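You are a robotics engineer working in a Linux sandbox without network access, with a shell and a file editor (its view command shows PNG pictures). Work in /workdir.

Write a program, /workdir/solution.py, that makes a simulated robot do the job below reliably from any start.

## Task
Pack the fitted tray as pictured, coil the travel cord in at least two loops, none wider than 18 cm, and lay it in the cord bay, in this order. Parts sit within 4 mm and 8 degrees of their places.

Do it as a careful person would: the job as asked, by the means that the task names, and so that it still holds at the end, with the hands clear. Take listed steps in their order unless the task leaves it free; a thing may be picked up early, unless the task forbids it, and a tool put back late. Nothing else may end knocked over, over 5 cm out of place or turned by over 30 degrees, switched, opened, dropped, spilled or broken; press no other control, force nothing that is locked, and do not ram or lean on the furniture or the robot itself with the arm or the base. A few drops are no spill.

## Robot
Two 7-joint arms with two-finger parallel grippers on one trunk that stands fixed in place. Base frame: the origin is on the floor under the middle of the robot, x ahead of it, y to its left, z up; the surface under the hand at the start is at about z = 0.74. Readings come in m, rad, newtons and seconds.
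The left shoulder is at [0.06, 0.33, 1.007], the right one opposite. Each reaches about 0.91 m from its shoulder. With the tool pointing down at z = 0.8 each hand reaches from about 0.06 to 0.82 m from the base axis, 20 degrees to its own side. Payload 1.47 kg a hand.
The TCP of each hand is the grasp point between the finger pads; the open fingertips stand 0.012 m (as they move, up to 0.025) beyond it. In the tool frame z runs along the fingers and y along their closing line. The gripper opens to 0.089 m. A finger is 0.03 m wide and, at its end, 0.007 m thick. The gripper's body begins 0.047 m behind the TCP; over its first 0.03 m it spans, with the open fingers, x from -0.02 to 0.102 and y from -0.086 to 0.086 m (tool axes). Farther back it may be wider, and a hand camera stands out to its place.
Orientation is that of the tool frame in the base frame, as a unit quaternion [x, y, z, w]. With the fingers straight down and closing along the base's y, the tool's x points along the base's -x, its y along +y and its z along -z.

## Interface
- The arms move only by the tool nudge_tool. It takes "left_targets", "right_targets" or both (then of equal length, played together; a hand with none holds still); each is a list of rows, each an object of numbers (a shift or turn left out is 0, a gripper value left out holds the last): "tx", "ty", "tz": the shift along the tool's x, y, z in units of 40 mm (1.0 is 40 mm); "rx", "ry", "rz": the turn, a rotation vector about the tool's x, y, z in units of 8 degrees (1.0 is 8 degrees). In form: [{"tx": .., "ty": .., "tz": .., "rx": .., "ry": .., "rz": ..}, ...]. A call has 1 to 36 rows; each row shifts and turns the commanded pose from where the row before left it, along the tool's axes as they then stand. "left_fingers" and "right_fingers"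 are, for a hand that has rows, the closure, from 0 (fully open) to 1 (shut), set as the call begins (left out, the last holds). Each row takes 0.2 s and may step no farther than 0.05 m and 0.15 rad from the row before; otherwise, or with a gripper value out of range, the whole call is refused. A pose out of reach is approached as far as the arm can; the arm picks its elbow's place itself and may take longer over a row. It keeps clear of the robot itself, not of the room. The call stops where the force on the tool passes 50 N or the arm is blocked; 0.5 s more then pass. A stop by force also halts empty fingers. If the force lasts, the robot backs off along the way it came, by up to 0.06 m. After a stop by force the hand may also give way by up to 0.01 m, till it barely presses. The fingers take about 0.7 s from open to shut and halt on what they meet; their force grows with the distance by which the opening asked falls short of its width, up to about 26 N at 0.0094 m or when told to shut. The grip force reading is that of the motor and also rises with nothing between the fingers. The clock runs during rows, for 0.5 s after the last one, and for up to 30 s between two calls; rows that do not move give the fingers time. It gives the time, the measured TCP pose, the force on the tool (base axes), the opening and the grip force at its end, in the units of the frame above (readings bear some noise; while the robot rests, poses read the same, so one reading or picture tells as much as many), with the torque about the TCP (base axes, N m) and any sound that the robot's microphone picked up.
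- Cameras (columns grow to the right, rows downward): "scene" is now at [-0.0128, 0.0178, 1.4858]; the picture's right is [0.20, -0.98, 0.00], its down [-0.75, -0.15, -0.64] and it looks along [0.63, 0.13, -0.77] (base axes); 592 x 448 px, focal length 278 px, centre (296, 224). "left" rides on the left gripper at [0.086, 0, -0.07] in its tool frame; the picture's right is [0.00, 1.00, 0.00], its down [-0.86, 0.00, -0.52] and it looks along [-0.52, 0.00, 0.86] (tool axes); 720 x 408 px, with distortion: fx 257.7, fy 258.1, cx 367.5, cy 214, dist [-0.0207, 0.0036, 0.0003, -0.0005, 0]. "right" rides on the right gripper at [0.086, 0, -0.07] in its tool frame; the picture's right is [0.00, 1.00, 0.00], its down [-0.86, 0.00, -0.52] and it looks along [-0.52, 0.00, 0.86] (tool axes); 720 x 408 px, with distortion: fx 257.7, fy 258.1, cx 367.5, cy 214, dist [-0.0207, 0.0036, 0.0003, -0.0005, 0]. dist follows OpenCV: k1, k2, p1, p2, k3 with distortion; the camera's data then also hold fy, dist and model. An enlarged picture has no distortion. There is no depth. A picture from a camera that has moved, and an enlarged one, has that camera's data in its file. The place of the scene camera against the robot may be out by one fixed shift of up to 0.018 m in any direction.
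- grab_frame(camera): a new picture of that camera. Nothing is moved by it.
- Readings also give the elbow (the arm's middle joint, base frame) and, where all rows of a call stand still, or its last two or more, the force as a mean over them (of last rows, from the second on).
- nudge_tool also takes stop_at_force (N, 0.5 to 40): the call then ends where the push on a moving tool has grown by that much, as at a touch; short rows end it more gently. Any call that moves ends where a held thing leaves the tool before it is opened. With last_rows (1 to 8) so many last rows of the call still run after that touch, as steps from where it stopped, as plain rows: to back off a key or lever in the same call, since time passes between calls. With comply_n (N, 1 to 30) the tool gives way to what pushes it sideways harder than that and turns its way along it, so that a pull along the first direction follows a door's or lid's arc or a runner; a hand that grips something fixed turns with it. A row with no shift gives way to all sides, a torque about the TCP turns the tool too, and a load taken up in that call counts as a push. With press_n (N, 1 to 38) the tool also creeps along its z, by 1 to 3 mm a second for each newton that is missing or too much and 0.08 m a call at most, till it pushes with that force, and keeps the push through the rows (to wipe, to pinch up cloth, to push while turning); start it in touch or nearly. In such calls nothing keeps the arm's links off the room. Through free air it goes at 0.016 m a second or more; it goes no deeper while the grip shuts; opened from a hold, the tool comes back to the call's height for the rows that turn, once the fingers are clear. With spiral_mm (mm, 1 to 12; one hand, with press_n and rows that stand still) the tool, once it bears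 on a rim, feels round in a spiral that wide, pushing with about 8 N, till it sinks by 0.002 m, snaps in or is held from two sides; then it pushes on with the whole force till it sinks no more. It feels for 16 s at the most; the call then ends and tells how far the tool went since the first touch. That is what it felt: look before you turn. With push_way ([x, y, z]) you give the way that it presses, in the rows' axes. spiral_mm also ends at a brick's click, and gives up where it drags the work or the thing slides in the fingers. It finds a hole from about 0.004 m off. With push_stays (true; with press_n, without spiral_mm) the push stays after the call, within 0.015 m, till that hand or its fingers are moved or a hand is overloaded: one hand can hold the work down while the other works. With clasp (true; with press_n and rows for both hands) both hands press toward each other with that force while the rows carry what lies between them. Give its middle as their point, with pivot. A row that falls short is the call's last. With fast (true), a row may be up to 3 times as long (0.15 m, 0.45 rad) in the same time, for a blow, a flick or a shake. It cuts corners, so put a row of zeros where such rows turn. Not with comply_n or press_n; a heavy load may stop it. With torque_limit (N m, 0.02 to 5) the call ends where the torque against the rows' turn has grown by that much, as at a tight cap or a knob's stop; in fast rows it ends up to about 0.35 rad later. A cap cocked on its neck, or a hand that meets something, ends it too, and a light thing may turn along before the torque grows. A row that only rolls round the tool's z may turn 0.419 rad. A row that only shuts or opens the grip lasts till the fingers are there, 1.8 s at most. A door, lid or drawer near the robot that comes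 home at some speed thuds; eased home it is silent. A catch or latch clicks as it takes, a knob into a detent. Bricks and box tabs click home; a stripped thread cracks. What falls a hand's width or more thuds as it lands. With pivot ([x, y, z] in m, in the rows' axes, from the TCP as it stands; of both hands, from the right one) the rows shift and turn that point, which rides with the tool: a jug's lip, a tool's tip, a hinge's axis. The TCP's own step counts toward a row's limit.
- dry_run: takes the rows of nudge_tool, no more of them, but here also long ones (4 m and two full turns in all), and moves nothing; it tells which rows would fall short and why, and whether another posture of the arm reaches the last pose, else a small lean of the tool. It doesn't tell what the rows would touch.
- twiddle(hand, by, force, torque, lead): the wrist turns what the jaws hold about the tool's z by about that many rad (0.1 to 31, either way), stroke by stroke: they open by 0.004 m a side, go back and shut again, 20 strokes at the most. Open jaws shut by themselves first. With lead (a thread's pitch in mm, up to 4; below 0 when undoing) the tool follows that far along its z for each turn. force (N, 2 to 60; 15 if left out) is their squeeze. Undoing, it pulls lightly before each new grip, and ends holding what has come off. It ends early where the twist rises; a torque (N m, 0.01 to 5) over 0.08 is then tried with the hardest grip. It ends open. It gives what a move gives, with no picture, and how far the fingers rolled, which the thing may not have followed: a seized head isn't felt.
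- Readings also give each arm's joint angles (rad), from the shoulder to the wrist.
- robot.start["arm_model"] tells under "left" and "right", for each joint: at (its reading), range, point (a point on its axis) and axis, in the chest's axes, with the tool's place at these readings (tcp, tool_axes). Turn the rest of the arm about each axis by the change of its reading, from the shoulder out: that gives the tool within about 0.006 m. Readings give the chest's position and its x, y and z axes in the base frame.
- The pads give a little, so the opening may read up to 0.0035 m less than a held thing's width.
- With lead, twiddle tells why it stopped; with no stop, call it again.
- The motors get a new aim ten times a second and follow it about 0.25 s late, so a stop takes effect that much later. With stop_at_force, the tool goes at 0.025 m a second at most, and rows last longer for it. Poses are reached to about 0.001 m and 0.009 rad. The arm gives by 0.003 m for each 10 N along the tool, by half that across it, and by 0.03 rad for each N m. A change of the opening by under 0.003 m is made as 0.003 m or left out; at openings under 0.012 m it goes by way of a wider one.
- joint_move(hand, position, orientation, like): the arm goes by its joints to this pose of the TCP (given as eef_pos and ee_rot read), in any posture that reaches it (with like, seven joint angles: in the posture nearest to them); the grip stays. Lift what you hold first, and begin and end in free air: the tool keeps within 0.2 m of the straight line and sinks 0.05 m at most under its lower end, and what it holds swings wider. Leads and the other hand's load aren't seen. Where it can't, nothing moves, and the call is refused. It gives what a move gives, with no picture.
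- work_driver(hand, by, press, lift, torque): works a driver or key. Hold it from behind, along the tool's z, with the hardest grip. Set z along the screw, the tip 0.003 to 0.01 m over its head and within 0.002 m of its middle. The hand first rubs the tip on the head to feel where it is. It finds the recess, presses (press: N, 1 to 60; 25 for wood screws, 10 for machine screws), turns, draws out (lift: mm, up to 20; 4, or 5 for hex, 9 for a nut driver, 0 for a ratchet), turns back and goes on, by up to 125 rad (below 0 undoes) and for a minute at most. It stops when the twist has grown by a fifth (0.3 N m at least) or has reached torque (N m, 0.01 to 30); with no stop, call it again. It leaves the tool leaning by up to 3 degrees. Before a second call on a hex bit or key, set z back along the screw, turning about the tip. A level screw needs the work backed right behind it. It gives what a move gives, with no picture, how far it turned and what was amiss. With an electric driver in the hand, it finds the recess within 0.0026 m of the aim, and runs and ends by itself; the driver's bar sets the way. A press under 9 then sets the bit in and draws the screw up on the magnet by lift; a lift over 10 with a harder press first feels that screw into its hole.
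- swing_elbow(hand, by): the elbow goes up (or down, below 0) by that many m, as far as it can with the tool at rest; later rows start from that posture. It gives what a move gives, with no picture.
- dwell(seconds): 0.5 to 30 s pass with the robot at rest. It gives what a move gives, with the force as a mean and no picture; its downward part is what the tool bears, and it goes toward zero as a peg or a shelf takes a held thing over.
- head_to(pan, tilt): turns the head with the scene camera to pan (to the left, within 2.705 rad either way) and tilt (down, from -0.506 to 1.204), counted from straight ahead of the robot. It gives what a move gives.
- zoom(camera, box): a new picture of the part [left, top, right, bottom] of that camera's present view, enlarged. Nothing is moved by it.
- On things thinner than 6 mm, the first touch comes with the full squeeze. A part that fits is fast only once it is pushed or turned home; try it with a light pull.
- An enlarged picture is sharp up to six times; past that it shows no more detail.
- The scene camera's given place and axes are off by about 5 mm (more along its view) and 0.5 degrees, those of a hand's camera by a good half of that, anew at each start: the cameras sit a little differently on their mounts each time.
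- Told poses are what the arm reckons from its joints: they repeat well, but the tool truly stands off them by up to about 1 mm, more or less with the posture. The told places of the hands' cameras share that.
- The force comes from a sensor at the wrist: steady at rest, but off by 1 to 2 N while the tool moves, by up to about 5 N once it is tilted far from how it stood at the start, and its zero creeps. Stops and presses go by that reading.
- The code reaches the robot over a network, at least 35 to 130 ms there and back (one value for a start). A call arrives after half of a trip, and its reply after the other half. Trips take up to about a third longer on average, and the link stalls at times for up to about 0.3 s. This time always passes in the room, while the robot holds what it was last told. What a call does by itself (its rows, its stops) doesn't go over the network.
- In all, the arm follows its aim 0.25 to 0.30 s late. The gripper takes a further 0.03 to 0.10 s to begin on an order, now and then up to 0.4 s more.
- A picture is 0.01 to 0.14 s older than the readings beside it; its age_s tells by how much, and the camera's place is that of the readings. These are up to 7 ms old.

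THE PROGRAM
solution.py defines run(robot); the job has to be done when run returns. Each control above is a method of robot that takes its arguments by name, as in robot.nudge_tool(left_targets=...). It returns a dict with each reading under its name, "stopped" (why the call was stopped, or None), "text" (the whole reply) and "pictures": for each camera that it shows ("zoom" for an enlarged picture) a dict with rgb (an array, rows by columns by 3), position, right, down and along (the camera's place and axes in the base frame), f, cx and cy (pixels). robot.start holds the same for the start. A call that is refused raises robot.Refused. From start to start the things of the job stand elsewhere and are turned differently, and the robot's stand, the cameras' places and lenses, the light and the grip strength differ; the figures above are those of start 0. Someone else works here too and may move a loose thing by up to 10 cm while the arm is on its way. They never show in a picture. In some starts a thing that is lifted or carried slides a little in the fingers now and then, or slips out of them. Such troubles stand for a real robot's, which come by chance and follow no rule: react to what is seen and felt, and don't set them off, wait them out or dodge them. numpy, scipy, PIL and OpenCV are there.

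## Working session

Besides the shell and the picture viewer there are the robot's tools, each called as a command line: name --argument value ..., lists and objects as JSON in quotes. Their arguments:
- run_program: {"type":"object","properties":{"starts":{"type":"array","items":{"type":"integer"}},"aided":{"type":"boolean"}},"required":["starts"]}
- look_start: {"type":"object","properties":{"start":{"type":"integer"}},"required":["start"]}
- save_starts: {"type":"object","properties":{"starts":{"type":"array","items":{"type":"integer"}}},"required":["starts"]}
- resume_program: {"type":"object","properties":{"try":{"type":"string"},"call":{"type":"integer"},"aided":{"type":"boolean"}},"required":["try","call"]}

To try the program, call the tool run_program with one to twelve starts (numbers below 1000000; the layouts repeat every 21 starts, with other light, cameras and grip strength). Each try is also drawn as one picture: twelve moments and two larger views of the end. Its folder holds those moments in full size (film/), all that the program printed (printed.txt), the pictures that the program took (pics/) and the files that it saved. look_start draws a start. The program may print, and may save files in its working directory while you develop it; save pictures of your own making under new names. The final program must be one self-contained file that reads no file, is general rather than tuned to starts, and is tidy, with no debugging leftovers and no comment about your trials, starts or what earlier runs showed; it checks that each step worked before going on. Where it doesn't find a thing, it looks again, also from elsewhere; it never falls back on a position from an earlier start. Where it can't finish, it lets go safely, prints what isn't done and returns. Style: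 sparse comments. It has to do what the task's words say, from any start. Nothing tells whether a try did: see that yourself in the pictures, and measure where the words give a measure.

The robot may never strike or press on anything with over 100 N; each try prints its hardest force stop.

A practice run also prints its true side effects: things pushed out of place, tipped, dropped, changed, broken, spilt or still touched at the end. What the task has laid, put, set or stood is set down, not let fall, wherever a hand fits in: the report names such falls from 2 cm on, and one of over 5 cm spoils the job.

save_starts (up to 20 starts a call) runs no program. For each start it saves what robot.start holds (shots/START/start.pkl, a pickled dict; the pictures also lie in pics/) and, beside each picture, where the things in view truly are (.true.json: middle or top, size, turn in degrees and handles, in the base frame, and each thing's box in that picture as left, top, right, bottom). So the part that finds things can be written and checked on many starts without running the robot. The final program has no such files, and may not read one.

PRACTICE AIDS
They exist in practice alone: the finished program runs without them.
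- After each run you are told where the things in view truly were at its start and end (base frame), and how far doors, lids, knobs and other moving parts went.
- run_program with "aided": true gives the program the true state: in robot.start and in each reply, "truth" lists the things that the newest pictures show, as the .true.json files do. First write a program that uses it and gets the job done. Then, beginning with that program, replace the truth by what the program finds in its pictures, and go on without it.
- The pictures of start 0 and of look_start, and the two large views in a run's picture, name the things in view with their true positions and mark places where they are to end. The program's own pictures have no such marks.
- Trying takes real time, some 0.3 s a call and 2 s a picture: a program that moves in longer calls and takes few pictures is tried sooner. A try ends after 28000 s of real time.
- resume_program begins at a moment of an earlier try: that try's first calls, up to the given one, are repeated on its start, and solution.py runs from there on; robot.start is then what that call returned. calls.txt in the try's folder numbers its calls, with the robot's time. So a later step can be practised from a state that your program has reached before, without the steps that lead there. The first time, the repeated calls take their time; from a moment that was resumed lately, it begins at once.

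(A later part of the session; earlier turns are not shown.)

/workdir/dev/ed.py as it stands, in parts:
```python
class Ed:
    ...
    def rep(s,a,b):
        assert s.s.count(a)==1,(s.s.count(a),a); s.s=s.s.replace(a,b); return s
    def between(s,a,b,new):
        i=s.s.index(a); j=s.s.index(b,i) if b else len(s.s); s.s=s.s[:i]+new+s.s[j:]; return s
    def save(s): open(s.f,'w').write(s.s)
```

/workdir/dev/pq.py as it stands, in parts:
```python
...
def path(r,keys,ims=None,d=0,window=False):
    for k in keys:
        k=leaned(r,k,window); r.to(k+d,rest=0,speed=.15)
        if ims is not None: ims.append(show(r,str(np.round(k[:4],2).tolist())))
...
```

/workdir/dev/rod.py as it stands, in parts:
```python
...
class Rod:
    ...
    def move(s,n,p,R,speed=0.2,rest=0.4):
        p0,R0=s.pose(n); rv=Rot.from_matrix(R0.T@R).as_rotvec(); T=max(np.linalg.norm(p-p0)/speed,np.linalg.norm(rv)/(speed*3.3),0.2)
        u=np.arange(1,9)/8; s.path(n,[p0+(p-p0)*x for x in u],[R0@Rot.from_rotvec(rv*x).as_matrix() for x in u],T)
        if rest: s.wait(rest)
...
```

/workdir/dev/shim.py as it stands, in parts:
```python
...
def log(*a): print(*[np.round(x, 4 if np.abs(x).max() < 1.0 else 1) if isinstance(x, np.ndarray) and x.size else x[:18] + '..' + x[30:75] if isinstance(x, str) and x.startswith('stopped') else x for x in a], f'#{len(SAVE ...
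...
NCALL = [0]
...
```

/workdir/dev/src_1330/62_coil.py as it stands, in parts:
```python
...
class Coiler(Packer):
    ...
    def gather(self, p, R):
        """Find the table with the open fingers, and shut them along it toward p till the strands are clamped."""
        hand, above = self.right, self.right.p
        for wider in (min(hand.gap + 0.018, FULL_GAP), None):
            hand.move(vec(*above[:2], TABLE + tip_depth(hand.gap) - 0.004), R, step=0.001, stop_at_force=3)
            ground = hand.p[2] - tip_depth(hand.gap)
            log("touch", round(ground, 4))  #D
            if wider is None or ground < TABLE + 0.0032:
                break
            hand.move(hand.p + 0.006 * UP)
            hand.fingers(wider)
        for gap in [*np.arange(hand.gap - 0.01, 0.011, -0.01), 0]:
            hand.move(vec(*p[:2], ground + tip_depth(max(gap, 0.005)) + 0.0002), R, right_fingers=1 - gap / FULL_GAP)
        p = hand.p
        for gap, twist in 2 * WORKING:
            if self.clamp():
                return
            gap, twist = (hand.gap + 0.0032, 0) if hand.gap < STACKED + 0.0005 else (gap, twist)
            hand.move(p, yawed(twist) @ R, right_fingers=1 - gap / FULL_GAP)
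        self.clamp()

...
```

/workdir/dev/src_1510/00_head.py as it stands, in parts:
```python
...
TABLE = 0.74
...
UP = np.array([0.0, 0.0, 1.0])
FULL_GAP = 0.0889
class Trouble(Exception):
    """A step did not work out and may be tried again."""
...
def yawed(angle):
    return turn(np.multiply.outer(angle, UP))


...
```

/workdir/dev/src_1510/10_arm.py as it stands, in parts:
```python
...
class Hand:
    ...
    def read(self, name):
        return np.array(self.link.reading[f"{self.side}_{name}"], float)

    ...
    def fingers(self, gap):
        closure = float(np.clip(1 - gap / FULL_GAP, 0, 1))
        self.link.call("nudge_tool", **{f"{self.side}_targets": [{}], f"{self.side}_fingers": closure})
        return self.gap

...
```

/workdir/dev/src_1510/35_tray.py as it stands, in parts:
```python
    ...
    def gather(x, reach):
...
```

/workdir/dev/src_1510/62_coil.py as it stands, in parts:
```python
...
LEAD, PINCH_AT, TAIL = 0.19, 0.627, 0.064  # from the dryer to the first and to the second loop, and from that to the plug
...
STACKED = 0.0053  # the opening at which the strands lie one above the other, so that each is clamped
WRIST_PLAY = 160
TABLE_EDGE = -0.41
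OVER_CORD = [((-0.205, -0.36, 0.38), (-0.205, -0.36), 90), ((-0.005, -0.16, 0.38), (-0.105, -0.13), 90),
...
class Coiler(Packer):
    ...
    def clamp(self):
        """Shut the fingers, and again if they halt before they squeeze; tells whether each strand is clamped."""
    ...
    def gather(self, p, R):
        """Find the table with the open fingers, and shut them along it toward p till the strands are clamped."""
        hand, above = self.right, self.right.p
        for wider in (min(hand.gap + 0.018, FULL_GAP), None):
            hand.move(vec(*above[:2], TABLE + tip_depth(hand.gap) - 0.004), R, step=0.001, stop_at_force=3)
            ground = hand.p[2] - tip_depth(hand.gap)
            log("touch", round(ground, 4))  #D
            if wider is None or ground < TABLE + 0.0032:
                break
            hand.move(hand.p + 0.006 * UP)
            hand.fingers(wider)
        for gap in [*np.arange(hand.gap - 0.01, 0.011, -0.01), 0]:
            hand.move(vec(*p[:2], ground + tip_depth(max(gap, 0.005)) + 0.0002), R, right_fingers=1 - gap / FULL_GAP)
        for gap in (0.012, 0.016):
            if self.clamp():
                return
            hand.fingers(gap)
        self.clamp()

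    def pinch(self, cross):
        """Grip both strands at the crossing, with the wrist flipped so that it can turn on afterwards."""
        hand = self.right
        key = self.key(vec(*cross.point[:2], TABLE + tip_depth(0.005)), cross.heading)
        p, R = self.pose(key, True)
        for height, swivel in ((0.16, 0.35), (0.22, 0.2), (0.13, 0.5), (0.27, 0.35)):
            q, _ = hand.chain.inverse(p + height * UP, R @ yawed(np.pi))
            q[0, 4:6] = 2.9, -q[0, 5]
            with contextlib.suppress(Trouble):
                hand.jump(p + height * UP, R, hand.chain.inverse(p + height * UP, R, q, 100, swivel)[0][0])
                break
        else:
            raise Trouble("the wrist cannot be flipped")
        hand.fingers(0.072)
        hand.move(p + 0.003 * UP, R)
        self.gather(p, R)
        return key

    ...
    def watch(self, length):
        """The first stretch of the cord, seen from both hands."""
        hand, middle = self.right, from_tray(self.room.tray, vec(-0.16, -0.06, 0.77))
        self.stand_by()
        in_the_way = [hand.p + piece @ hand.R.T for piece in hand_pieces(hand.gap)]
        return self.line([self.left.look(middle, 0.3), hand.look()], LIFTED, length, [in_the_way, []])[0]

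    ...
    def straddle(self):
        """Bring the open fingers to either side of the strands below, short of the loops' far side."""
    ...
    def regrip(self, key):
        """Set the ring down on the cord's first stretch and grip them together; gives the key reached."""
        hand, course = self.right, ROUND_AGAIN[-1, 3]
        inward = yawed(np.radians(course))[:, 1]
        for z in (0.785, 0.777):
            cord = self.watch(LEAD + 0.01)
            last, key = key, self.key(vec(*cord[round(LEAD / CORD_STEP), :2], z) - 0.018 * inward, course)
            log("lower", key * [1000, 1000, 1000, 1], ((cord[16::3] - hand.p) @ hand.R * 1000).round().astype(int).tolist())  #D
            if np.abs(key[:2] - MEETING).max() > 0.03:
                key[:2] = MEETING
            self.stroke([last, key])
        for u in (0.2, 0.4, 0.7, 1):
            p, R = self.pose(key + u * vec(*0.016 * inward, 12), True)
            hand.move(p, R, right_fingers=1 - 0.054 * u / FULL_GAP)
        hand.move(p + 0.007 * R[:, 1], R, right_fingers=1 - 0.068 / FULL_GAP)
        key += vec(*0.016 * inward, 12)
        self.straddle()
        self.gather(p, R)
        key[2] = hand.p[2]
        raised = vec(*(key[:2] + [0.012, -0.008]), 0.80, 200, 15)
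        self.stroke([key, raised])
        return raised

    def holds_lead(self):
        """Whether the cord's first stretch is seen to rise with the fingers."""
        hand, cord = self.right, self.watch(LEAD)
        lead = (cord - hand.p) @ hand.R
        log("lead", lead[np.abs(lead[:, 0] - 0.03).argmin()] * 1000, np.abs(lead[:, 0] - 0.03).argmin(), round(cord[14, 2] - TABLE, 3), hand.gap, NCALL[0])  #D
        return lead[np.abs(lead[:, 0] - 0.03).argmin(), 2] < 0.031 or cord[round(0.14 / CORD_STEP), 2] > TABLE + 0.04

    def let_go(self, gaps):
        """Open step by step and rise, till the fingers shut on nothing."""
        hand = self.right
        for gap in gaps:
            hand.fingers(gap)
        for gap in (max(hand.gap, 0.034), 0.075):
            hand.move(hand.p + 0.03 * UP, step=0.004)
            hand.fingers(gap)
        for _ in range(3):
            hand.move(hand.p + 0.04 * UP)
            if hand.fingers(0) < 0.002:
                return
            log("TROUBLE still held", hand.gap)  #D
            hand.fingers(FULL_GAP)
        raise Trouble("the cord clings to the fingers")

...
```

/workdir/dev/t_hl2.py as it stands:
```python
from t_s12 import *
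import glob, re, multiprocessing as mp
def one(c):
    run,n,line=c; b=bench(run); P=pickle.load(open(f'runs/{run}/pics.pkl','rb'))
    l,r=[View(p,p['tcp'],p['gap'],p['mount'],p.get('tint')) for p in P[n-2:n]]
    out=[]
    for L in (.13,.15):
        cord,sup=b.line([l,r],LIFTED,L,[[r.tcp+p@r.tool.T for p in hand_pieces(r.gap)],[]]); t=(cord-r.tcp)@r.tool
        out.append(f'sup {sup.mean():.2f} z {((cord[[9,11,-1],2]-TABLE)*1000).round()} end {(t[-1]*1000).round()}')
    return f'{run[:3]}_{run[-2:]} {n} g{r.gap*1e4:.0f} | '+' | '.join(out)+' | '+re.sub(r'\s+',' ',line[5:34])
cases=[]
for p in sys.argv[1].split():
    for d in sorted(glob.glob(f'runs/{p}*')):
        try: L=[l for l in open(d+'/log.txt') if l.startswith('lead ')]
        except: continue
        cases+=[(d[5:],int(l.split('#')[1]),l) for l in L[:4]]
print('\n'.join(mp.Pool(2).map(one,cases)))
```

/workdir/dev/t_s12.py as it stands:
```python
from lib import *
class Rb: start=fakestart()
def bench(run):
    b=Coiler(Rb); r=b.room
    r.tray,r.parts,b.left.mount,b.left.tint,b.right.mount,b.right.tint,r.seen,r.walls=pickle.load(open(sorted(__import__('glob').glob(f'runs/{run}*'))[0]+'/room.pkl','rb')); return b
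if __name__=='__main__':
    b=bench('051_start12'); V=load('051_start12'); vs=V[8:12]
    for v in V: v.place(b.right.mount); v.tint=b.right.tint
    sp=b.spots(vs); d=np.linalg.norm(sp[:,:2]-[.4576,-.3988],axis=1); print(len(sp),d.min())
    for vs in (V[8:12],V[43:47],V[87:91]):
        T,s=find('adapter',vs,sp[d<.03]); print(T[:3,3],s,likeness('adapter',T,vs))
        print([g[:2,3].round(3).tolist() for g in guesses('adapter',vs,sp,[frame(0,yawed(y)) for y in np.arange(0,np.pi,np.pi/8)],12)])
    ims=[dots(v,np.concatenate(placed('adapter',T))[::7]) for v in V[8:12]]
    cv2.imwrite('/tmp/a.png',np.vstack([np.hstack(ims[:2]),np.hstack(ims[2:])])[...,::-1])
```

```bash
cd /workdir; time python3 dev/t_hl2.py "064 059_start45 059_start63 063_start54 057_start44 057_start45 063_start46"
```

```text
064_37 102 g44 | sup 0.63 z [48. 46. 44.] end [64. 22. 21.] | sup 0.66 z [48. 46. 42.] end [46. 11. 20.] | [33.5 6.9 19. ] 16 0.041 0.0
064_43 102 g45 | sup 0.69 z [45. 43. 38.] end [58. 22. 28.] | sup 0.71 z [45. 43. 39.] end [40.  9. 24.] | [27.7 2.9 20. ] 17 0.041 0.0
064_44 104 g73 | sup 0.70 z [53. 53. 53.] end [56. 22. 11.] | sup 0.72 z [53. 53. 53.] end [39. 11.  8.] | [30.8 58.4 73.4] 19 0.03 0.00
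064_44 112 g80 | sup 0.70 z [59. 58. 53.] end [52. 30. 16.] | sup 0.73 z [59. 58. 54.] end [34. 15. 10.] | [45.2 78. 80.6] 19 0.037 0.0
064_44 120 g66 | sup 0.70 z [56. 53. 48.] end [53. 34. 20.] | sup 0.72 z [57. 58. 51.] end [33. 16. 13.] | [32.2 52.9 69.6] 18 0.032 0.0
064_44 128 g88 | sup 0.71 z [58. 57. 52.] end [51. 32. 17.] | sup 0.73 z [58. 58. 51.] end [33. 18. 14.] | [47.6 81.4 74.2] 19 0.04 0.00
064_45 112 g88 | sup 0.69 z [52. 50. 47.] end [49. 16. 16.] | sup 0.72 z [52. 50. 45.] end [31.  8. 16.] | [30.8 7.6 15.9] 15 0.046 0.0
064_46 107 g44 | sup 0.66 z [45. 44. 40.] end [61. 24. 26.] | sup 0.68 z [45. 44. 40.] end [44. 12. 23.] | [26.7 4.4 21.5] 17 0.041 0.0
064_50 117 g83 | sup 0.68 z [41. 38. 31.] end [52. 17. 34.] | sup 0.69 z [41. 38. 25.] end [33. 16. 40.] | [32. 10.5 35. ] 15 0.03 0.00
064_50 125 g43 | sup 0.64 z [44. 46. 49.] end [68. 12. 13.] | sup 0.68 z [44. 46. 45.] end [49.  6. 15.] | [28.1 1.8 15.1] 16 0.046 0.0
064_52 107 g43 | sup 0.65 z [46. 45. 43.] end [67. 22. 23.] | sup 0.68 z [46. 46. 42.] end [48. 12. 21.] | [27.2 4.3 21.3] 17 0.043 0.0
064_54 112 g45 | sup 0.69 z [50. 48. 45.] end [56. 19. 19.] | sup 0.72 z [50. 50. 45.] end [39.  6. 16.] | [ 36.3 -25.1 -15.8] 19 0.048 
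064_61 132 g73 | sup 0.67 z [57. 58. 56.] end [60. 29. 11.] | sup 0.69 z [57. 60. 56.] end [42. 16.  8.] | [32. 27. 45.1] 17 0.043 0.0
064_63 102 g88 | sup 0.70 z [42. 36. 30.] end [53. 17. 35.] | sup 0.71 z [42. 36. 24.] end [34. 14. 41.] | [33.3 11.5 39.2] 15 0.027 0.0
064_63 110 g40 | sup 0.72 z [41. 38. 31.] end [49.  5. 30.] | sup 0.73 z [40. 38. 26.] end [30.  8. 37.] | [29.7 6.1 35.3] 15 0.029 0.0
064_63 118 g112 | sup 0.66 z [45. 41. 36.] end [62. 23. 29.] | sup 0.70 z [43. 42. 38.] end [40. 15. 26.] | [31.8 9.8 19.9] 16 0.04 0.01
064_63 129 g168 | sup 0.66 z [30. 24. 17.] end [82. 43. 54.] | sup 0.69 z [29. 26. 32.] end [68. 62. 44.] | [54.7 98.6 53. ] 19 0.028 0.0
064_67 117 g43 | sup 0.66 z [45. 42. 38.] end [63. 19. 26.] | sup 0.67 z [43. 41. 36.] end [46. 10. 25.] | [26.5 2.5 20.7] 17 0.039 0.0
064_69 115 g44 | sup 0.66 z [46. 44. 39.] end [58. 19. 26.] | sup 0.69 z [46. 44. 40.] end [40.  8. 21.] | [31.8 4.6 20.6] 16 0.041 0.0
059_45 110 g80 | sup 0.71 z [64. 65. 61.] end [49. 21.  3.] | sup 0.73 z [64. 65. 57.] end [31. 12.  5.] | [27.8 49.7 34.6] 17 0.054 0.0
059_63 100 g76 | sup 0.68 z [58. 59. 57.] end [56. 23.  8.] | sup 0.71 z [58. 59. 55.] end [38. 14.  8.] | [26.9 21.6 42. ] 17 0.043 0.0
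063_54 115 g75 | sup 0.69 z [58. 59. 57.] end [52. 22.  8.] | sup 0.72 z [58. 59. 55.] end [34. 12.  7.] | [28.5 48.6 38.4] 17 0.05 0.00
057_44 108 g46 | sup 0.70 z [62. 61. 58.] end [52. 20.  6.] | sup 0.72 z [62. 62. 58.] end [35.  9.  3.] | [31.7 51.6 38.4] 17 0.0046 #1
057_45 113 g64 | sup 0.71 z [41. 33. 23.] end [45.  0. 39.] | sup 0.72 z [41. 33. 19.] end [25. -8. 40.] | [34.5 -4.7 38.7] 14 0.0064 #1
057_45 121 g56 | sup 0.71 z [42. 34. 26.] end [48.  2. 33.] | sup 0.71 z [42. 34. 18.] end [30. -5. 39.] | [28.5 -5.3 37.4] 15 0.0056 #1
063_46 105 g44 | sup 0.65 z [41. 39. 36.] end [64. 23. 29.] | sup 0.67 z [41. 39. 34.] end [46. 14. 29.] | [27.7 6.4 23.8] 17 0.035 0.0
real	0m21.003s
user	0m32.096s
sys	0m6.135s
```

```bash
cd /workdir && cat > /tmp/e.py <<'E'
import sys; sys.path.insert(0,'dev')
from ed import Ed
e=Ed('62_coil')
e.between('    def clamp(self):','    def gather(self, p, R):','''    def clamp(self):
        """Shut the fingers, and again in case they have halted before they squeeze; tells whether they are firm."""
        hand, force = self.right, 0
        for again in range(3):
            if again:
                hand.fingers(0.004)
            if hand.fingers(0) < 0.0025:
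                raise Trouble("the fingers missed the cord")
            before, force = force, hand.read("gripper_force")
            log("pinch", hand.gap, force, again)  #D
            if force < before + 2:
                break
        return force > FIRM

''')
print(e.s[e.s.index('    def clamp'):e.s.index('    def pinch')] if hasattr(e,'s') else dir(e))
E
cat dev/ed.py; cat dev/rod2.py | head -120; cat dev/m1.py
```

```text
class Ed:
    def __init__(s,f): s.f='/workdir/dev/src/'+f; s.s=open(s.f).read()
    def rep(s,a,b):
        assert s.s.count(a)==1,(s.s.count(a),a); s.s=s.s.replace(a,b); return s
    def between(s,a,b,new):
        i=s.s.index(a); j=s.s.index(b,i) if b else len(s.s); s.s=s.s[:i]+new+s.s[j:]; return s
    def save(s): open(s.f,'w').write(s.s)
import os; os.environ['OMP_NUM_THREADS']='1'; os.environ['OPENBLAS_NUM_THREADS']='1'
from rod import *
import rod
mujoco.set_mju_user_warning(lambda m:None)
C=TRAY+[-.039,-.098,0]
def tool(h,lx=0,ly=0): return Rot.from_rotvec(np.radians([ly,-lx,0])).as_matrix()@aim(np.radians(h))
class Sim(Rod):
    def __init__(s,Lg=0.155,gj=1.0,mu=0.45,mplug=0.025,N=40,rho=0.03,dt=0.007,tau=0.03,mutray=None,muf=0.8,muc=None,tilt=1.0,drop=.012,lscale=1.015,mend=1.0,it=40,packed=True,dr=(0,0,0),dz=0,mroot=2,muplug=None,cx=0.037):
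        s.N=N; s.dt=dt; Dr=(D0[0]+[0,0,-.0055*(1-tilt)],Rot.from_rotvec(np.array([.24*tilt,.14*tilt,-.022])).as_matrix()); Q=Dr[1]@Rot.from_rotvec(dr).as_matrix(); Dr=(Dr[0]+Dr[1]@ROOT-Q@ROOT+[0,0,dz],Q); P=rest(N,Dr,drop); P=P[0]+(P-P[0])*lscale
        l=np.linalg.norm(np.diff(P,axis=0),axis=1).mean(); s.l=l; k=rho*9.81*Lg**3/l; mutray=mutray or mu; muc=muc or mu; Fs=[]
        for i in range(N+1):
            t=(P[i+1]-P[i]) if i<N else np.array([0,-1,0.055]); t=t/np.linalg.norm(t); y=np.cross([0,0,1],t); y/=np.linalg.norm(y); Fs.append(np.array([t,y,np.cross(t,y)]).T)
        body=''; pp,pR=Dr
        for i in range(N+1):
            body+=f'<body name="c{i}" pos="{f(pR.T@(P[i]-pp))}" quat="{f(wxyz(pR.T@Fs[i]))}">'; pp,pR=P[i],Fs[i]; m=mroot if i==0 else mend if i==N else 1
            for ax,kk in (('0 1 0',k*m),('0 0 1',k*m),('1 0 0',k*gj*m)): body+=f'<joint type="hinge" axis="{ax}" stiffness="{kk}" damping="{kk*tau}" armature="{k*dt*dt}"/>'
            if i<N: body+=f'<geom type="capsule" fromto="0 0 0 {np.linalg.norm(P[i+1]-P[i])} 0 0" size="0.0025" mass="{rho*l}" friction="{muc}" contype="1" conaffinity="1"/>'
            else: body+=f'<geom type="capsule" fromto="0.005 0 0 0.02 0 0" size="0.006" mass="{mplug*.2}" friction="{muc}"/><geom type="box" pos="0.037 0 0" size="0.015 0.0135 0.0085" mass="{mplug*.75}" friction="{muplug or muc}" priority="{2 if muplug else 0}"/><geom type="box" pos="0.06 0 0" size="0.008 0.007 0.003" mass="{mplug*.05}" friction="{muc}"/>'
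        body+='</body>'*(N+1)
        def box(x0,x1,y0,y1,z1): return f'<geom type="box" pos="{f(TRAY+[(x0+x1)/2,(y0+y1)/2,.72+(z1+.02)/2])}" size="{f([(x1-x0)/2,(y1-y0)/2,(z1+.02)/2])}" friction="{mutray}" priority="1" contype="0"/>'
        tray=box(-.125,.125,-.188,.188,.005)+box(-.125,-.121,-.188,.188,.029)+box(.121,.125,-.188,.188,.029)+box(-.125,.125,-.188,-.184,.029)+box(.043,.047,-.188,-.008,.029)+box(-.055,.047,-.012,-.008,.029)+box(-.098,-.052,.034,.05,.043)
        for c,r,h in (((.01,.048),.04,.03),((.01,.048),.025,.061),((.09,.028),.014,.079)) if packed else (): tray+=f'<geom type="cylinder" pos="{f(TRAY+[*c,.74+h/2])}" size="{r} {h/2}" friction="{mu}" contype="0"/>'
        tray+=f'<geom type="capsule" fromto="{f(TRAY+[.086,-.11,.761])} {f(TRAY+[.086,-.16,.761])}" size="0.016" friction="{mu}" contype="0"/><geom type="box" pos="0.888 0.14 0.873" euler="0 40 0" size="0.003 0.19 0.172" friction="{mu}" contype="0"/>'
        h0=np.array([.054,0,0]); g=f'contype="0" friction="{muf}" priority="1"'
        hand=f'''<body name="hand" pos="0 0 2" gravcomp="1"><freejoint/><inertial pos="0 0 0" mass="1000" diaginertia="100 100 100"/>
<geom name="f0" type="box" size="0.013 0.0035 0.036" {g}/><geom name="f1" type="box" size="0.013 0.0035 0.036" {g}/><geom name="f2" type="box" size="0.012 0.006 0.024" {g}/><geom name="f3" type="box" size="0.012 0.006 0.024" {g}/>
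<geom type="box" pos="0 0 -0.085" size="0.025 0.05 0.04" {g}/><geom type="box" pos="0.086 0 -0.08" size="0.015 0.02 0.015" {g}/></body>'''
        welds=''.join(f'<weld body1="hand" body2="c{N}" active="false" solref="{2*dt} 1" solimp="0.999 0.9999 0.001" torquescale="0.3"/>' for i in range(4))
        xml=f'''<mujoco><option timestep="{dt}" integrator="implicitfast" cone="elliptic" impratio="3" iterations="{it}" jacobian="dense" solver="PGS" tolerance="1e-9"><flag midphase="disable"/></option>
<default><geom solref="{2*dt} 1" solimp="0.99 0.999 0.001"/></default><worldbody><geom type="plane" pos="0 0 0.74" size="2 2 1" friction="{mu}" priority="1" contype="0"/>{tray}
<body name="dryer" mocap="true" pos="{f(Dr[0])}" quat="{f(wxyz(Dr[1]))}"><geom type="capsule" fromto="{f(h0)} {f(h0+.105*HD)}" size="0.015" contype="0" friction="{mu}"/><geom type="capsule" fromto="{f(h0+.11*HD)} {f(h0+.134*HD)}" size="0.0055" contype="0" friction="{mu}"/><geom type="capsule" fromto="0.036 0 0 0.1 0 0" size="0.035" contype="0" friction="{mu}"/>{body}</body>{hand}</worldbody><contact><exclude body1="dryer" body2="c0"/></contact><equality>{welds}</equality></mujoco>'''
        s.m=mujoco.MjModel.from_xml_string(xml); s.d=mujoco.MjData(s.m); s.ids=[s.m.body(f'c{i}').id for i in range(N+1)]; s.mid={'dryer':0}; s.fg=[s.m.geom(f'f{i}').id for i in range(4)]
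        s.m.geom_sameframe[s.fg]=0; s.setgap(.03); mujoco.mj_forward(s.m,s.d); s.bad=0
    def setgap(s,g):
        s.g=g; s.m.geom_pos[s.fg]=[[0,g/2+.0035,-.0115],[0,-g/2-.0035,-.0115],[0,g/2+.0105,-.024],[0,-g/2-.0105,-.024]]
    def pose(s,n='hand'):
        if n=='dryer': return Rod.pose(s,n)
        if n=='left': return np.array([0,0,2.]),np.eye(3)
        return s.d.qpos[-7:-4].copy(),Rot.from_quat(np.roll(s.d.qpos[-4:],-1)).as_matrix()
    def set(s,p,R): s.d.qpos[-7:-4]=p; s.d.qpos[-4:]=wxyz(R); s.d.qvel[-6:]=0
    def go(s,a,b,speed=.2,rest=.1):
        """a, b: x,y,z,heading,lean x,lean y"""
        a=np.r_[a,np.zeros(6-len(a))]; b=np.r_[b,np.zeros(6-len(b))]; T=max(np.linalg.norm(b[:3]-a[:3])/speed,abs(b[3]-a[3])/(speed*450),.2); K=max(2,int(T/s.dt/8))
        P=a+(b-a)*(np.arange(K+1)/K)[:,None]; Q=Rot.from_rotvec(np.radians(np.c_[P[:,5],-P[:,4],0*P[:,0]]))*Rot.from_euler('Z',np.radians(P[:,3])[:,None])*Rot.from_rotvec([np.pi,0,0])
        W=(Q[:-1].inv()*Q[1:]).as_rotvec()/(8*s.dt); q=np.roll(Q.as_quat(),1,1); v=(b-a)[:3]/(K*8*s.dt)
        for i in range(K):
            s.d.qpos[-7:-4]=P[i,:3]; s.d.qpos[-4:]=q[i]; s.d.qvel[-6:-3]=v; s.d.qvel[-3:]=W[i]; mujoco.mj_step(s.m,s.d,8)
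        s.d.qpos[-7:-4]=P[-1,:3]; s.d.qpos[-4:]=q[-1]; s.d.qvel[-6:]=0; s.wait(rest); s.at=b
    def to(s,b,**k): s.go(s.at,b,**k)
    def jaws(s,g,T=.25):
        mu=s.m.geom_friction[s.fg,0].copy()
        if g<s.g: s.m.geom_friction[s.fg,0]=.05
        for x in np.linspace(s.g,g,16): s.setgap(x); s.wait(T/16)
        s.m.geom_friction[s.fg,0]=mu
    def between(s):
        p,R=s.pose(); X=(s.nodes()-p)@R; out=[]
        for i in range(1,s.N):
            if X[i,0]*X[i+1,0]<=0:
                c=X[i]+(X[i+1]-X[i])*X[i,0]/(X[i,0]-X[i+1,0])
                if abs(c[1])<s.g/2+.002 and -.02<c[2]<.026: out.append(i)
        return out
    def weld(s,idx):
        p,R=s.pose()
        for e,i in enumerate(idx[:4]):
            q,Q=s.frame(i); s.m.eq_obj2id[e]=s.ids[i]; s.m.eq_data[e,:3]=0; s.m.eq_data[e,3:6]=R.T@(q-p); s.m.eq_data[e,6:10]=wxyz(R.T@Q); s.d.eq_active[e]=1
    def point(s,sv):
        X=s.nodes(); u=np.arange(len(X))*s.l; g=lambda v:np.array([np.interp(v,u,X[:,k]) for k in range(3)]); t=g(sv+.02)-g(sv-.02)
        return g(sv),np.degrees(np.arctan2(t[1],t[0]))
    def floor(s,p): return .7455 if abs(p[0]-TRAY[0])<.13 and abs(p[1]-TRAY[1])<.193 else .7403
    def cord(s,sv,ref,dh=0,gap=.022):
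        p,a=s.point(sv); a=dedup(a,ref)+dh; k=np.array([p[0],p[1],max(s.floor(p),p[2]-.006)+.0243,a,0,0]); s.setgap(gap); s.go(k+[0,0,.05,0,0,0],k,rest=0)
        n=max(1,len(s.between())); s.jaws(.0053*n); idx=s.between(); s.weld(idx); return idx
    def plug(s,ref):
        q,Q=s.frame(); a=dedup(np.degrees(np.arctan2(Q[1,0],Q[0,0])),ref); p=q+.03*Q[:,0]; k=np.array([p[0],p[1],max(s.floor(p),p[2]-.008)+.0245,a,0,0]); s.setgap(.045); s.go(k+[0,0,.05,0,0,0],k,rest=0)
        y=Q.T@tool(a)[:,1]; s.jaws(2*(abs(y[1])*.0135+abs(y[2])*.0085)+.0005); idx=[s.N]+[i for i in s.between() if i<s.N-2]; s.weld(idx); return idx
    def drop(s,gap,wait=.8):
        s.d.eq_active[:]=0; s.jaws(gap); p,R=s.pose(); b=s.at.copy(); b[:3]-=.09*R[:,2]; s.to(b,rest=0); s.set([0,0,2.],R); s.wait(wait)
    def score(s):
        X=s.nodes(); q,Q=s.frame(); X=np.r_[X,[q+.03*Q[:,0],q+.065*Q[:,0]]]
        if s.d.warning.number.any() or not np.isfinite(X).all(): return 300.
        c=X-C; st=stats(s); out=np.linalg.norm(np.maximum(np.abs(c[3:,:2])-[.080,.084],0),axis=1)*1000; w=np.ones(len(out)); w[-2:]=2; w[:3]=.3
        up=np.maximum(X[6:,2]-.765,0)*1000; Y=X[4:-2,:2]; wide=np.linalg.norm(Y[:,None]-Y,axis=2).max()*1000
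        return float(np.sqrt(out)@w*.5+out.max()*.3+up.mean()*1.5+up.max()*.15+min(1,max(0,2.25-st['turn']))*50+min(1,max(0,2.35-st['wind']))*30+.2*min(80,max(0,wide-172)))
def part(s,i0,i1,turn):
    X=s.nodes(); q,Q=s.frame(); X=np.r_[X,[q+.03*Q[:,0],q+.065*Q[:,0]]]; X=X[int(i0/s.l):int(i1/s.l)+1]
    if s.d.warning.number.any() or not np.isfinite(X).all(): return 300.
    T=np.diff(X,axis=0); a=np.unwrap(np.arctan2(T[:,1],T[:,0])); out=np.linalg.norm(np.maximum(np.abs((X-C)[:,:2])-[.080,.084],0),axis=1)*1000; up=np.maximum(X[:,2]-.76,0)*1000
    return float(np.sqrt(out).sum()*.5+up.mean()*1.5+min(1,max(0,turn-(a[-1]-a[0])/6.283))*50)
def world(seed,spread=1.):
    g=np.random.default_rng(seed); e=lambda v:np.exp(g.normal()*v*spread)
    r=Sim(Lg=.155*e(.06),gj=1.0*e(.12),mu=.45*e(.12),mutray=.45*e(.2),muc=.45*e(.25),mplug=.025*e(.3),tilt=1+g.normal()*.1*spread,lscale=1.012+g.normal()*.006*spread,N=int(g.integers(38,43))); seated(r); return r
def show(r,txt=''): return draw(r,txt)
import sys; _A=sys.argv[1:]; sys.argv=sys.argv[:1]
from k1 import *
sys.argv+=_A
T6=np.r_[TRAY[:2],0,0,0,0]
def K6(k): return np.r_[k,np.zeros(6-len(k))]+T6
def tile(r,txt="",S=480):
    X=r.nodes()-TRAY; q,Q=r.frame(); q=q-TRAY; im=np.full((int(.47*S),int(.46*S),3),255,np.uint8); top=lambda p:(int((.10-p[1])*S),int((.10-p[0])*S))
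    for a,b in (((-.123,-.186),(.123,.186)),((.045,-.186),(.045,-.01)),((-.055,-.01),(.045,-.01))): cv2.rectangle(im,top(a),top(b),(200,170,120),1)
    for c,rr in (((.01,.048),.04),((.09,.028),.014)): cv2.circle(im,top(c),int(rr*S),(150,150,150),1)
    cv2.line(im,top(D1[0]-TRAY+[.054,0,0]),top(D1[0]-TRAY+ROOT),(190,190,190),10)
    X=np.r_[X,[q+.068*Q[:,0]]]
    for i in np.argsort(X[1:,2]+X[:-1,2]):
        z=(X[i,2]+X[i+1,2])/2; c=(0,0,0) if z<.758 else (0,150,0) if z<.769 else (255,140,0) if z<.79 else (255,0,0) if z<.85 else (0,0,255)
        cv2.line(im,top(X[i]),top(X[i+1]),c,6 if i==len(X)-2 else 2,cv2.LINE_AA)
    for s in (.15,.3,.45): cv2.circle(im,top(r.point(s)[0]-TRAY),3,(0,200,200),-1)
    p,R=r.pose()
    if p[2]<1.9: p=p-TRAY+.0245*R[:,2]; cv2.circle(im,top(p),5,(200,0,200),1); cv2.line(im,top(p),top(p+.03*R[:,0]),(200,0,200),1)
    cv2.putText(im,txt,(3,12),0,.4,(0,0,0),1,cv2.LINE_AA); cv2.rectangle(im,(0,0),im.shape[1::-1],(0,0,0),1); return im
def go(r,keys,ims=None,speed=.15):
    for k in keys:
        r.to(leaned(r,K6(k)),rest=0,speed=speed)
        if ims is not None: ims.append(tile(r,' '.join(f'{v:.3g}' for v in k[:4]).replace('0.','.')))
def end(r,ims=None):
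    h=r.score(); r.drop(.02,.6); s=r.score()
    if ims is not None: ims.append(tile(r,'%.0f %.0f t%.2f'%(h,s,stats(r)['turn'])))
    return h,s
def page(rows,out='/tmp/a.png'):
    n=max(map(len,rows)); z=rows[0][0]*0+255; cv2.imwrite(out,np.vstack([np.hstack(list(r)+[z]*(n-len(r))) for r in rows])[...,::-1])
if __name__=='__main__':
    W=[(0.068,-0.187,0.893,100,0.5,8.5),(0.038,-0.042,0.946,105,1,17),(-0.026,0.012,0.90,152,10,10.5),(-0.177,-0.016,0.892,221,19,4),(-0.143,-0.002,0.835,362,8,-2.5),(-0.052,-0.151,0.777,350,-3.5,-9)]
    PULL=[(.06,-.17,.9,100),(.02,.03,.93,170),(-.10,.02,.92,240),(-.11,-.2,.86,280),(-.09,-.2,.81,300),(-.05,-.16,.777,350)]
    FAR=[(.09,-.17,.86,90),(.09,.05,.90,160),(-.03,.07,.90,230),(-.05,-.05,.86,300),(.03,-.13,.82,370),(-.03,-.16,.777,370)]
    rows=[]
    for K,seed,s0 in ((W,0,.64),(W,1,.64),(PULL,0,.64),(PULL,0,.58),(FAR,0,.64),(FAR,0,.58)):
        r=held(seed,s0,.05); I=[tile(r)]; go(r,K,I); end(r,I); rows.append(I)
    page(rows)
```

```bash
cd /workdir && cat dev/src/50_room.py dev/src/55_move.py; grep -n 'BAY\b\|BAY_HALF\|^HOVER\|^OPENING' dev/src/[2-5]*.py
```

```text
# ---------------------------------------------------------------- what stands in the way

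CELL = 0.004
CORNER = vec(-0.3, -0.9)
CELLS = np.mgrid[0:400, 0:420, 0:1][..., 0].transpose(1, 2, 0) * CELL + [*CORNER, TABLE]
TALL = 2.0
TRAY_BLOCKS = [  # x from, x to, y from, y to and height in mm, in the tray's frame
    (-125, 125, -188, 188, 5), (-125, -121, -188, 188, 29), (121, 125, -188, 188, 29), (-125, 125, -188, -184, 29),
    (-125, 125, 184, 188, 29), (43, 47, -188, -8, 29), (-55, 47, -12, -8, 29), (-35, 55, 3, 93, 18),
    (62, 118, 9, 180, 18), (71, 99, -37, -17, 24), (63, 106, -177, -105, 24), (21, 38, 109, 171, 43),
    (-33, -17, 98, 180, 43), (-118, -112, 125, 155, 43), (-98, -53, 30, 54, 43)]


def stamp(heights, pieces):
    """Raise a height map to the tops of these convex pieces."""
    for piece in pieces:
        hull = cv2.convexHull(((piece[:, :2] - CORNER)[:, ::-1] / CELL * 8).round().astype(np.int32))
        layer = cv2.fillConvexPoly(np.zeros_like(heights), hull, float(piece[:, 2].max()), shift=3)
        np.maximum(heights, layer, out=heights)
    return heights


def hand_points(gap):
    """Points on the fingers, and on the rest of the hand, in tool axes."""
    tip, half, across = tip_depth(gap), gap / 2, np.linspace(-0.014, 0.014, 5)
    fingers = np.r_[box_points(across, (half, half + 0.007), (tip, tip - 0.008, tip - 0.016)),
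                    box_points(across, (half, half + 0.007, half + 0.014), np.arange(tip - 0.024, -0.035, -0.008))]
    body = np.concatenate([
        box_points((-0.018, 0, 0.018), np.linspace(0, 0.6 * half + 0.055, 5), (-0.047, -0.07)),
        box_points((0.04, 0.06, 0.08, 0.1), (0.01, 0.028), (-0.047, -0.07, -0.09)),
        (0.042 * yawed(np.linspace(0, np.pi, 7))[:, None, :, 0] - np.outer(np.arange(0.08, 0.2, 0.022), UP)).reshape(-1, 3)])
    return [np.r_[points, points * [1, -1, 1]] for points in (fingers, body)]


class Relief:
    """A height map that tells how far things stay above it."""

    def __init__(self, heights):
        self.maps = {0: heights}

    def at(self, points, radius=0):
        if radius not in self.maps:
            self.maps[radius] = cv2.dilate(self.maps[0], disc(radius / CELL))
        i = np.clip(((points[..., :2] - CORNER) / CELL).round().astype(int), 0, np.array(CELLS.shape[:2]) - 1)
        return self.maps[radius][i[..., 0], i[..., 1]]

    def above(self, p, R, points, radius):
        points = p[..., None, :] + points @ np.swapaxes(R, -1, -2)
        return (points[..., 2] - self.at(points, radius)).min(-1)

    def hand(self, p, R, gap, radius):
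        fingers, body = hand_points(gap)
        return np.minimum(self.above(p, R, fingers, radius), self.above(p, R, body, radius + 0.008) - 0.004)

    def arm(self, joints):
        elbow, wrist = joints[:, 3:4], np.concatenate([joints[:, 5:], (joints[:, 3:4] + joints[:, 5:6]) / 2], 1)
        return np.min([(points[..., 2] - self.at(points, r)).min(1) - r for points, r in ((elbow, 0.09), (wrist, 0.06))], 0)


class Room:
    """The tray, the parts, and a height map of everything else."""

    def __init__(self):
        self.tray, self.parts = None, {}
        self.seen = np.full(CELLS.shape[:2], TABLE, np.float32)
        self.walls = np.zeros(CELLS.shape[:2], bool)

    def carve(self, views, where):
        """Keep standing only what hides the bare table in all of these views."""
        bare = [cv2.GaussianBlur(coat(view, "table"), (0, 0), 0.7) for view in views]
        cells = np.argwhere(where & (CELLS[..., 0] > self.tray[0] - 0.36) & ~self.walls & ~self.on_tray(CELLS, 0.006))
        for z in np.r_[np.arange(TABLE, 0.83, 0.005), np.arange(0.83, 1.0, 0.015), TALL]:
            points = CELLS[tuple(cells.T)] + (min(z, 1.0) - TABLE) * UP
            values = np.array([sample(image, view.project(points)) for view, image in zip(views, bare)])
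            free = (values > 0.7).any(0)
            known = free | (np.isfinite(values).sum(0) >= 2) | (z > TABLE)
            self.seen[tuple(cells[known].T)] = z
            cells = cells[known & ~free]
            if not len(cells):
                break

    def on_tray(self, points, margin=0.0):
        return (np.abs(to_tray(self.tray, points)[..., :2]) < TRAY_HALF + margin).all(-1)

    def tray_pieces(self):
        return [from_tray(self.tray, box_points(b[:2], b[2:4], b[4:]) / 1000) + TABLE * UP for b in TRAY_BLOCKS]

    def find_walls(self):
        x, y, _ = np.moveaxis(CELLS - [*self.tray[:2], 0], -1, 0)
        tall = self.seen == TALL
        left = (tall[np.abs(x[:, 0] - 0.1) < 0.15].mean(0) > 0.85) & (y[0] > 0.3)
        back = (tall[:, np.abs(y[0] + 0.35) < 0.12].mean(1) > 0.85) & (x[:, 0] > 0.2)
        self.walls = (left.cumsum() > 0) | (back.cumsum() > 0)[:, None]

    def forget(self, name):
        """Take a known part out of the height map; its own shape stands for it."""
        if name in self.parts:
            footprint = stamp(np.zeros_like(self.seen), placed(name, self.parts[name]))
            self.seen[cv2.dilate(footprint, disc(8 if name == "dryer" else 3)) > 0] = TABLE

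    def relief(self, without=None):
        heights = self.seen.copy()
        if self.tray is None:
            return Relief(heights)
        tall, run = heights == TALL, np.zeros_like(heights)
        for i in range(1, len(run)):
            run[i] = (run[i - 1] + CELL) * (heights[i] > TABLE + 0.05)
        behind = np.abs(CELLS[..., 1] - self.tray[1]) < 0.25
        leaning = TABLE + np.maximum(0.015 + 1.2 * run, 0.1 * ~behind)  # leaflets lean back
        heights[tall] = leaning[tall]
        heights[self.walls] = TALL
        stamp(heights, self.tray_pieces())
        for name, T in self.parts.items():
            if name != without:
                stamp(heights, placed(name, T))
        return Relief(heights)


# ---------------------------------------------------------------- moving about

SAFE = 0.04


def outward(hand, p):
    return unit((p - hand.chain.shoulder) * [1, 1, 0])


class Bench:
    """Both arms in the room."""

    def __init__(self, robot):
        self.link, self.room = Link(robot), Room()
        self.hands = self.left, self.right = Hand(self.link, "left"), Hand(self.link, "right")

    def aloft(self, hand, relief, p, R, extra, q=None):
        """A pose well clear of everything that is reached from this one in a straight line."""
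        gap, up = hand.gap, max(0, SAFE + extra - relief.hand(p, R, hand.gap, 0.024))
        spots = np.array([p + min(up, 0.3) * UP - pull * outward(hand, p) for pull in (0, 0.02, 0.04, 0.07, 0.1, 0.15, 0.2)])
        angles, miss = hand.chain.inverse(spots, np.tile(R, (len(spots), 1, 1)), q, swivel=0 if q is None else q[2])
        for spot, q in zip(spots[miss < 0.001], angles[miss < 0.001]):
            line = relief.hand(np.linspace(p, spot, 12), R, gap, 0.004)
            if line.min() >= min(line[0], 0.01) - 0.001 and relief.hand(spot, R, gap, 0.024) > SAFE - 0.005:
                return spot, q
        return None

    def travel(self, hand, p, R):
        """Take the empty hand to a pose, over everything in between."""
        if np.linalg.norm(hand.p - p) < 0.004 and np.linalg.norm(rotvec(hand.R.T @ R)) < 0.03:
            return
        relief, now = self.room.relief(), hand.read("joint angles")
        for extra in (0, 0.03, 0.07, 0.12, 0.2):
            start, goal = self.aloft(hand, relief, hand.p, hand.R, extra, now), self.aloft(hand, relief, p, R, extra)
            if start is None or goal is None:
                continue
            tcp, tool, joints, _ = hand.chain.forward(np.linspace(start[1], goal[1], 20))
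            if relief.hand(tcp, tool, hand.gap, 0.016).min() > SAFE - 0.015 and relief.arm(joints).min() > 0:
                if np.linalg.norm(start[0] - hand.p) > 0.002:
                    hand.move(start[0])
                hand.jump(goal[0], R, goal[1])
                if np.linalg.norm(goal[0] - p) > 0.002 and hand.move(p, R):
                    raise Trouble(f"the {hand.side} hand was held up on its way")
                return
        raise Trouble(f"there is no clear way for the {hand.side} hand")

    def park(self, hand):
        side = 0.28 if hand is self.left else -0.45
        self.travel(hand, vec(0.33, side, 1.08), aim())

    def go(self, hand, p, R):
        """Travel with the other arm out of the way."""
        self.park(self.left if hand is self.right else self.right)
        try:
            self.travel(hand, p, R)
        except Trouble as why:
            log("via park:", why)  #D
            self.park(hand)
            self.travel(hand, p, R)

    def glance(self, hand, eye, target, facing, size=None):
        """A picture of the target from about there, or None if the hand cannot get there."""
        relief = self.room.relief()
        tries = [viewpoint(eye - pull * outward(hand, eye), target, np.radians(facing + more))
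                 for pull in (0, 0.03, 0.06, 0.1, 0.15, 0.2) for more in (0, 30, -30)]
        p, R = map(np.array, zip(*tries))
        q, miss = hand.chain.inverse(p, R)
        fine = (miss < 0.001) & (relief.hand(p, R, hand.gap, 0.024) > SAFE) & (relief.arm(hand.chain.forward(q)[2]) > 0)
        for i in np.flatnonzero(fine)[:2]:
            try:
                self.go(hand, p[i], R[i])
                return hand.look() if size is None else hand.look(target, size)
            except Trouble as why:
                log("glance:", why)  #D
        return None

    def tour(self, hand, centre, stops, size=None):
        """Pictures from several stops: (eye, target) from the centre, and the heading faced."""
        centre = vec(centre[0], centre[1], TABLE)
        views = [self.glance(hand, centre + eye, centre + [*target, 0], facing, size) for eye, target, facing in stops]
        views = [view for view in views if view is not None]
        if not views:
            raise Trouble(f"the {hand.side} hand cannot get a view")
        return views


dev/src/58_pack.py:7:BAY = vec(-0.039, -0.098, FLOOR)
dev/src/58_pack.py:8:BAY_HALF = vec(0.080, 0.084)
dev/src/58_pack.py:10:HOVER = 0.06
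dev/src/58_pack.py:13:OPENING = 0.013
dev/src/58_pack.py:168:        options, staged = [plan] if plan else [], np.linalg.norm(to_tray(self.room.tray, T[:3, 3]) - BAY) < 0.02
dev/src/58_pack.py:172:            stop = frame(from_tray(self.room.tray, BAY), yawed(yaw))
```

```bash
cd /workdir && cat > /tmp/e.py <<'E'
import sys; sys.path.insert(0,'dev')
from ed import Ed
e=Ed('62_coil.py')
e.between('    def clamp(self):','    def gather(self, p, R):','''    def clamp(self):
        """Shut the fingers, and again in case they have halted before they squeeze; tells whether they are firm."""
        hand, force = self.right, 0
        for again in range(4):
            if again:
                hand.fingers(0.004)
            if hand.fingers(0) < 0.0025:
                raise Trouble("the fingers missed the cord")
            before, force = force, hand.read("gripper_force")
            log("pinch", hand.gap, force, again)  #D
            if force < before + 2:
                break
        return force > FIRM

''')
e.rep('''    def gather(self, p, R):
        """Find the table with the open fingers, and shut them along it toward p till the strands are clamped."""''','''    def gather(self, p, R, patience):
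        """Find the table with the open fingers and shut them along it toward p; work strands that lie side by side."""''')
e.rep('''        for gap in (0.012, 0.016):
            if self.clamp():
                return
            hand.fingers(gap)
        self.clamp()
''','''        p = hand.p
        for worked, (gap, twist) in enumerate(3 * WORKING):
            if self.clamp() and (hand.gap < STACKED or worked >= patience):
                return
            hand.move(p, yawed(twist) @ R, right_fingers=1 - gap / FULL_GAP)
        self.clamp()
''')
e.rep('''        hand.move(p + 0.003 * UP, R)
        self.gather(p, R)''','''        hand.move(p + 0.003 * UP, R)
        self.gather(p, R, 10)''')
e.rep('''        self.straddle()
        self.gather(p, R)''','''        self.straddle()
        self.gather(p, R, 2)''')
e.rep('WRIST_PLAY = 160\n','''FIRM = 17
WORKING = ((0.012, 0), (0.014, 0.2), (0.014, -0.2), (0.02, 0.3), (0.02, -0.3))  # openings and turns that settle the strands
WRIST_PLAY = 160
''')
e.between('    def holds_lead(self):','    def let_go(self','''    def holds_lead(self):
        """Whether the cord's first stretch is seen to rise with the fingers."""
        end = self.watch(LEAD - 0.04)[-1]
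        log("lead", (end - self.right.p) @ self.right.R * 1000, round(end[2] - TABLE, 3), self.right.gap, NCALL[0])  #D
        return end[2] > TABLE + 0.03

''')
e.save()
E
python3 /tmp/e.py; head -30 dev/k1.py | cut -c1-260; grep -n 'def seated' -A6 dev/rod.py | cut -c1-240; grep -n 'def stats' -A8 dev/rod.py | cut -c1-240; grep -n '^TRAY\|^D1\|^D0' dev/rod.py; grep -n 'def nodes\|def frame\|def wait' -A2 dev/rod.py | cut -c1-200
```

```text
from l1 import *
from cal2 import res
exec(open('dev/r2.py').read().split("def clamp")[1].split("NAMES=")[0].join(["def clamp",""]))
def world5(seed,spread=1.):
    g=np.random.default_rng(seed); e=lambda v:np.exp(g.normal()*v*spread); n=lambda v:g.normal()*v*spread
    r=Sim(Lg=.143*e(.05),gj=.78*e(.12),mu=.44*e(.15),mutray=.45*e(.25),muc=.7*e(.3),mplug=.0255*e(.15),dr=(n(.1),-.23+n(.06),-.125+n(.04)),dz=-.001,drop=.031,lscale=1.013+n(.004),mroot=2.2,tau=.032,N=int(g.integers(39,44))); seated(r); drag(r,TA,1.5); return r
KEEP=lambda r:(r.d.qpos,r.d.qvel,r.d.eq_active,r.m.eq_data,r.m.eq_obj2id)
@functools.lru_cache(None)
def base(seed):
    r=world5(seed); loop(r,(.36,-.15,.7665,260)); return r,[a.copy() for a in KEEP(r)]
def held(seed,s0,tail):
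    r,A=base(seed); r.d.warning.number[:]=0
    for a,b in zip(KEEP(r),A): a[:]=b
    r.d.qacc_warmstart[:]=0; r.bad=0; mujoco.mj_forward(r.m,r.d); r.sh=SH['right'][seed%3]; clamp(r,s0,1.105-tail)
    r.to(r.at+[0,0,.04,0,0,0],rest=0,speed=.25); r.to([.42,-.19,.88,-85],rest=0,speed=.25); r.to([.52,-.17,.9,75],rest=0,speed=.25); return r
def ground(p,m):
    x,y=(p-TRAY[:2]).T; h=np.where((np.abs(x)<.125+m)&(np.abs(y)<.188+m),.769,.74); h=np.where((np.abs(x+.039)<.082-m)&(np.abs(y+.098)<.086-m),.747,h)
    for c,r,z in (((.01,.048),.04,.775),((.01,.048),.026,.801),((.09,.028),.014,.82),((.085,-.11),.017,.777),((.085,-.155),.017,.777),((-.082,.015),.008,.787),((-.078,.04),.017,.796),((-.07,.07),.018,.796),((-.06,.14),.05,.818),((.01,.14),.04,.818),((.09,.12),
    return h
def clear(K):
    P=np.concatenate([np.linspace(a,b,10) for a,b in zip(K,K[1:])]); pen=0
    for ax,ay in ((.015,.012),(.015,-.012),(-.015,.012),(-.015,-.012)):
        a=np.radians(P[:,3]); q=P[:,:2]+np.c_[ax*np.cos(a)-ay*np.sin(a),ax*np.sin(a)+ay*np.cos(a)]+.0245*np.radians(P[:,4:6])
        pen=np.maximum(pen,ground(q,.005)+.003-(P[:,2]-.0245))
    cam=P[:,:2]-.085*np.c_[np.cos(a),np.sin(a)]; pen=np.maximum(pen,ground(cam,.035)+.008-(P[:,2]+.047-.1*np.radians(np.hypot(*P[:,4:6].T))))
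    return 150*np.maximum(pen,0).sum()
NK=6
def keys(x):
    x=np.array(x); K=np.zeros((NK,6)); K[:,:4]=x[2:2+4*NK].reshape(NK,4); l=x[2+4*NK:].reshape(3,2); K[[1,3,5],4:]=l; K[0,4:]=l[0]/2; K[2,4:]=(l[0]+l[1])/2; K[4,4:]=(l[1]+l[2])/2; return K
def play(x,seed,ims=None,noise=1.,gen=0):
126:def seated(r):
127-    r.wait(.2); carry(r,D0[0]+D0[1]@gD+[0,-.01,.1],D0[1]@GD,.15); carry(r,[.5,.38,.88],GD); carry(r,D1[0]+gD+[0,0,.07],GD); carry(r,D1[0]+gD,GD,.1); r.wait(.5)
128-def takeplug(r,h='right'):
129-    q,Q=r.frame(); a=np.arctan2(Q[1,0],Q[0,0]); R=aim(a); p=q+.0285*Q[:,0]+[0,0,.018]; r.gap[h]=.027; r.put(h,p,R); r.grip(h); return p,a
130-def yawpath(r,h,keys,speed=.2,ims=None):
131-    """keys: rows x,y,z,heading(deg)[,lean toward +x, lean toward +y]; first row is the present"""
132-    K=np.array([list(k)+[0]*(6-len(k)) for k in keys],float)
122:def stats(r):
123-    X=r.nodes(); q,Q=r.frame(); X=np.r_[X,[q+.06*Q[:,0]]]; T=np.diff(X,axis=0); a=np.unwrap(np.arctan2(T[:,1],T[:,0])); c=X-TRAY-[-.039,-.098,0]; w=np.unwrap(np.arctan2(c[:,1],c[:,0]))
124-    out=np.maximum(np.abs(c[3:,0])-.082,np.abs(c[3:,1])-.086)
125-    return dict(turn=round(float(a[-2]-a[0])/2/np.pi,2),wind=round(float(w[-2]-w[0])/2/np.pi,2),out=round(out.max()*1000),nout=int((out>0).sum()),zmax=round((X[5:,2].max()-.74)*1000))
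126-def seated(r):
127-    r.wait(.2); carry(r,D0[0]+D0[1]@gD+[0,-.01,.1],D0[1]@GD,.15); carry(r,[.5,.38,.88],GD); carry(r,D1[0]+gD+[0,0,.07],GD); carry(r,D1[0]+gD,GD,.1); r.wait(.5)
128-def takeplug(r,h='right'):
129-    q,Q=r.frame(); a=np.arctan2(Q[1,0],Q[0,0]); R=aim(a); p=q+.0285*Q[:,0]+[0,0,.018]; r.gap[h]=.027; r.put(h,p,R); r.grip(h); return p,a
130-def yawpath(r,h,keys,speed=.2,ims=None):
4:TRAY=np.array([0.625,0.11,0.])
6:D0=(np.array([.653,.503,.782]),Rot.from_rotvec([.24,.14,-.022]).as_matrix())
7:D1=(np.array([.514,.25,.781]),np.eye(3))
51:    def nodes(s): return s.d.xpos[s.ids].copy()
52:    def frame(s,i=-1): return s.d.xpos[s.ids[i]].copy(),s.d.xmat[s.ids[i]].reshape(3,3).copy()
53-    def pose(s,n): return s.d.mocap_pos[s.mid[n]].copy(),Rot.from_quat(np.roll(s.d.mocap_quat[s.mid[n]],-1)).as_matrix()
54-    def put(s,n,p,R):
--
63:    def wait(s,T): mujoco.mj_step(s.m,s.d,max(1,int(round(T/s.dt))))
64-    def path(s,n,ps,Rs,T,sub=1):
65-        """n may be a name; ps, Rs are way points, T seconds in all"""
```

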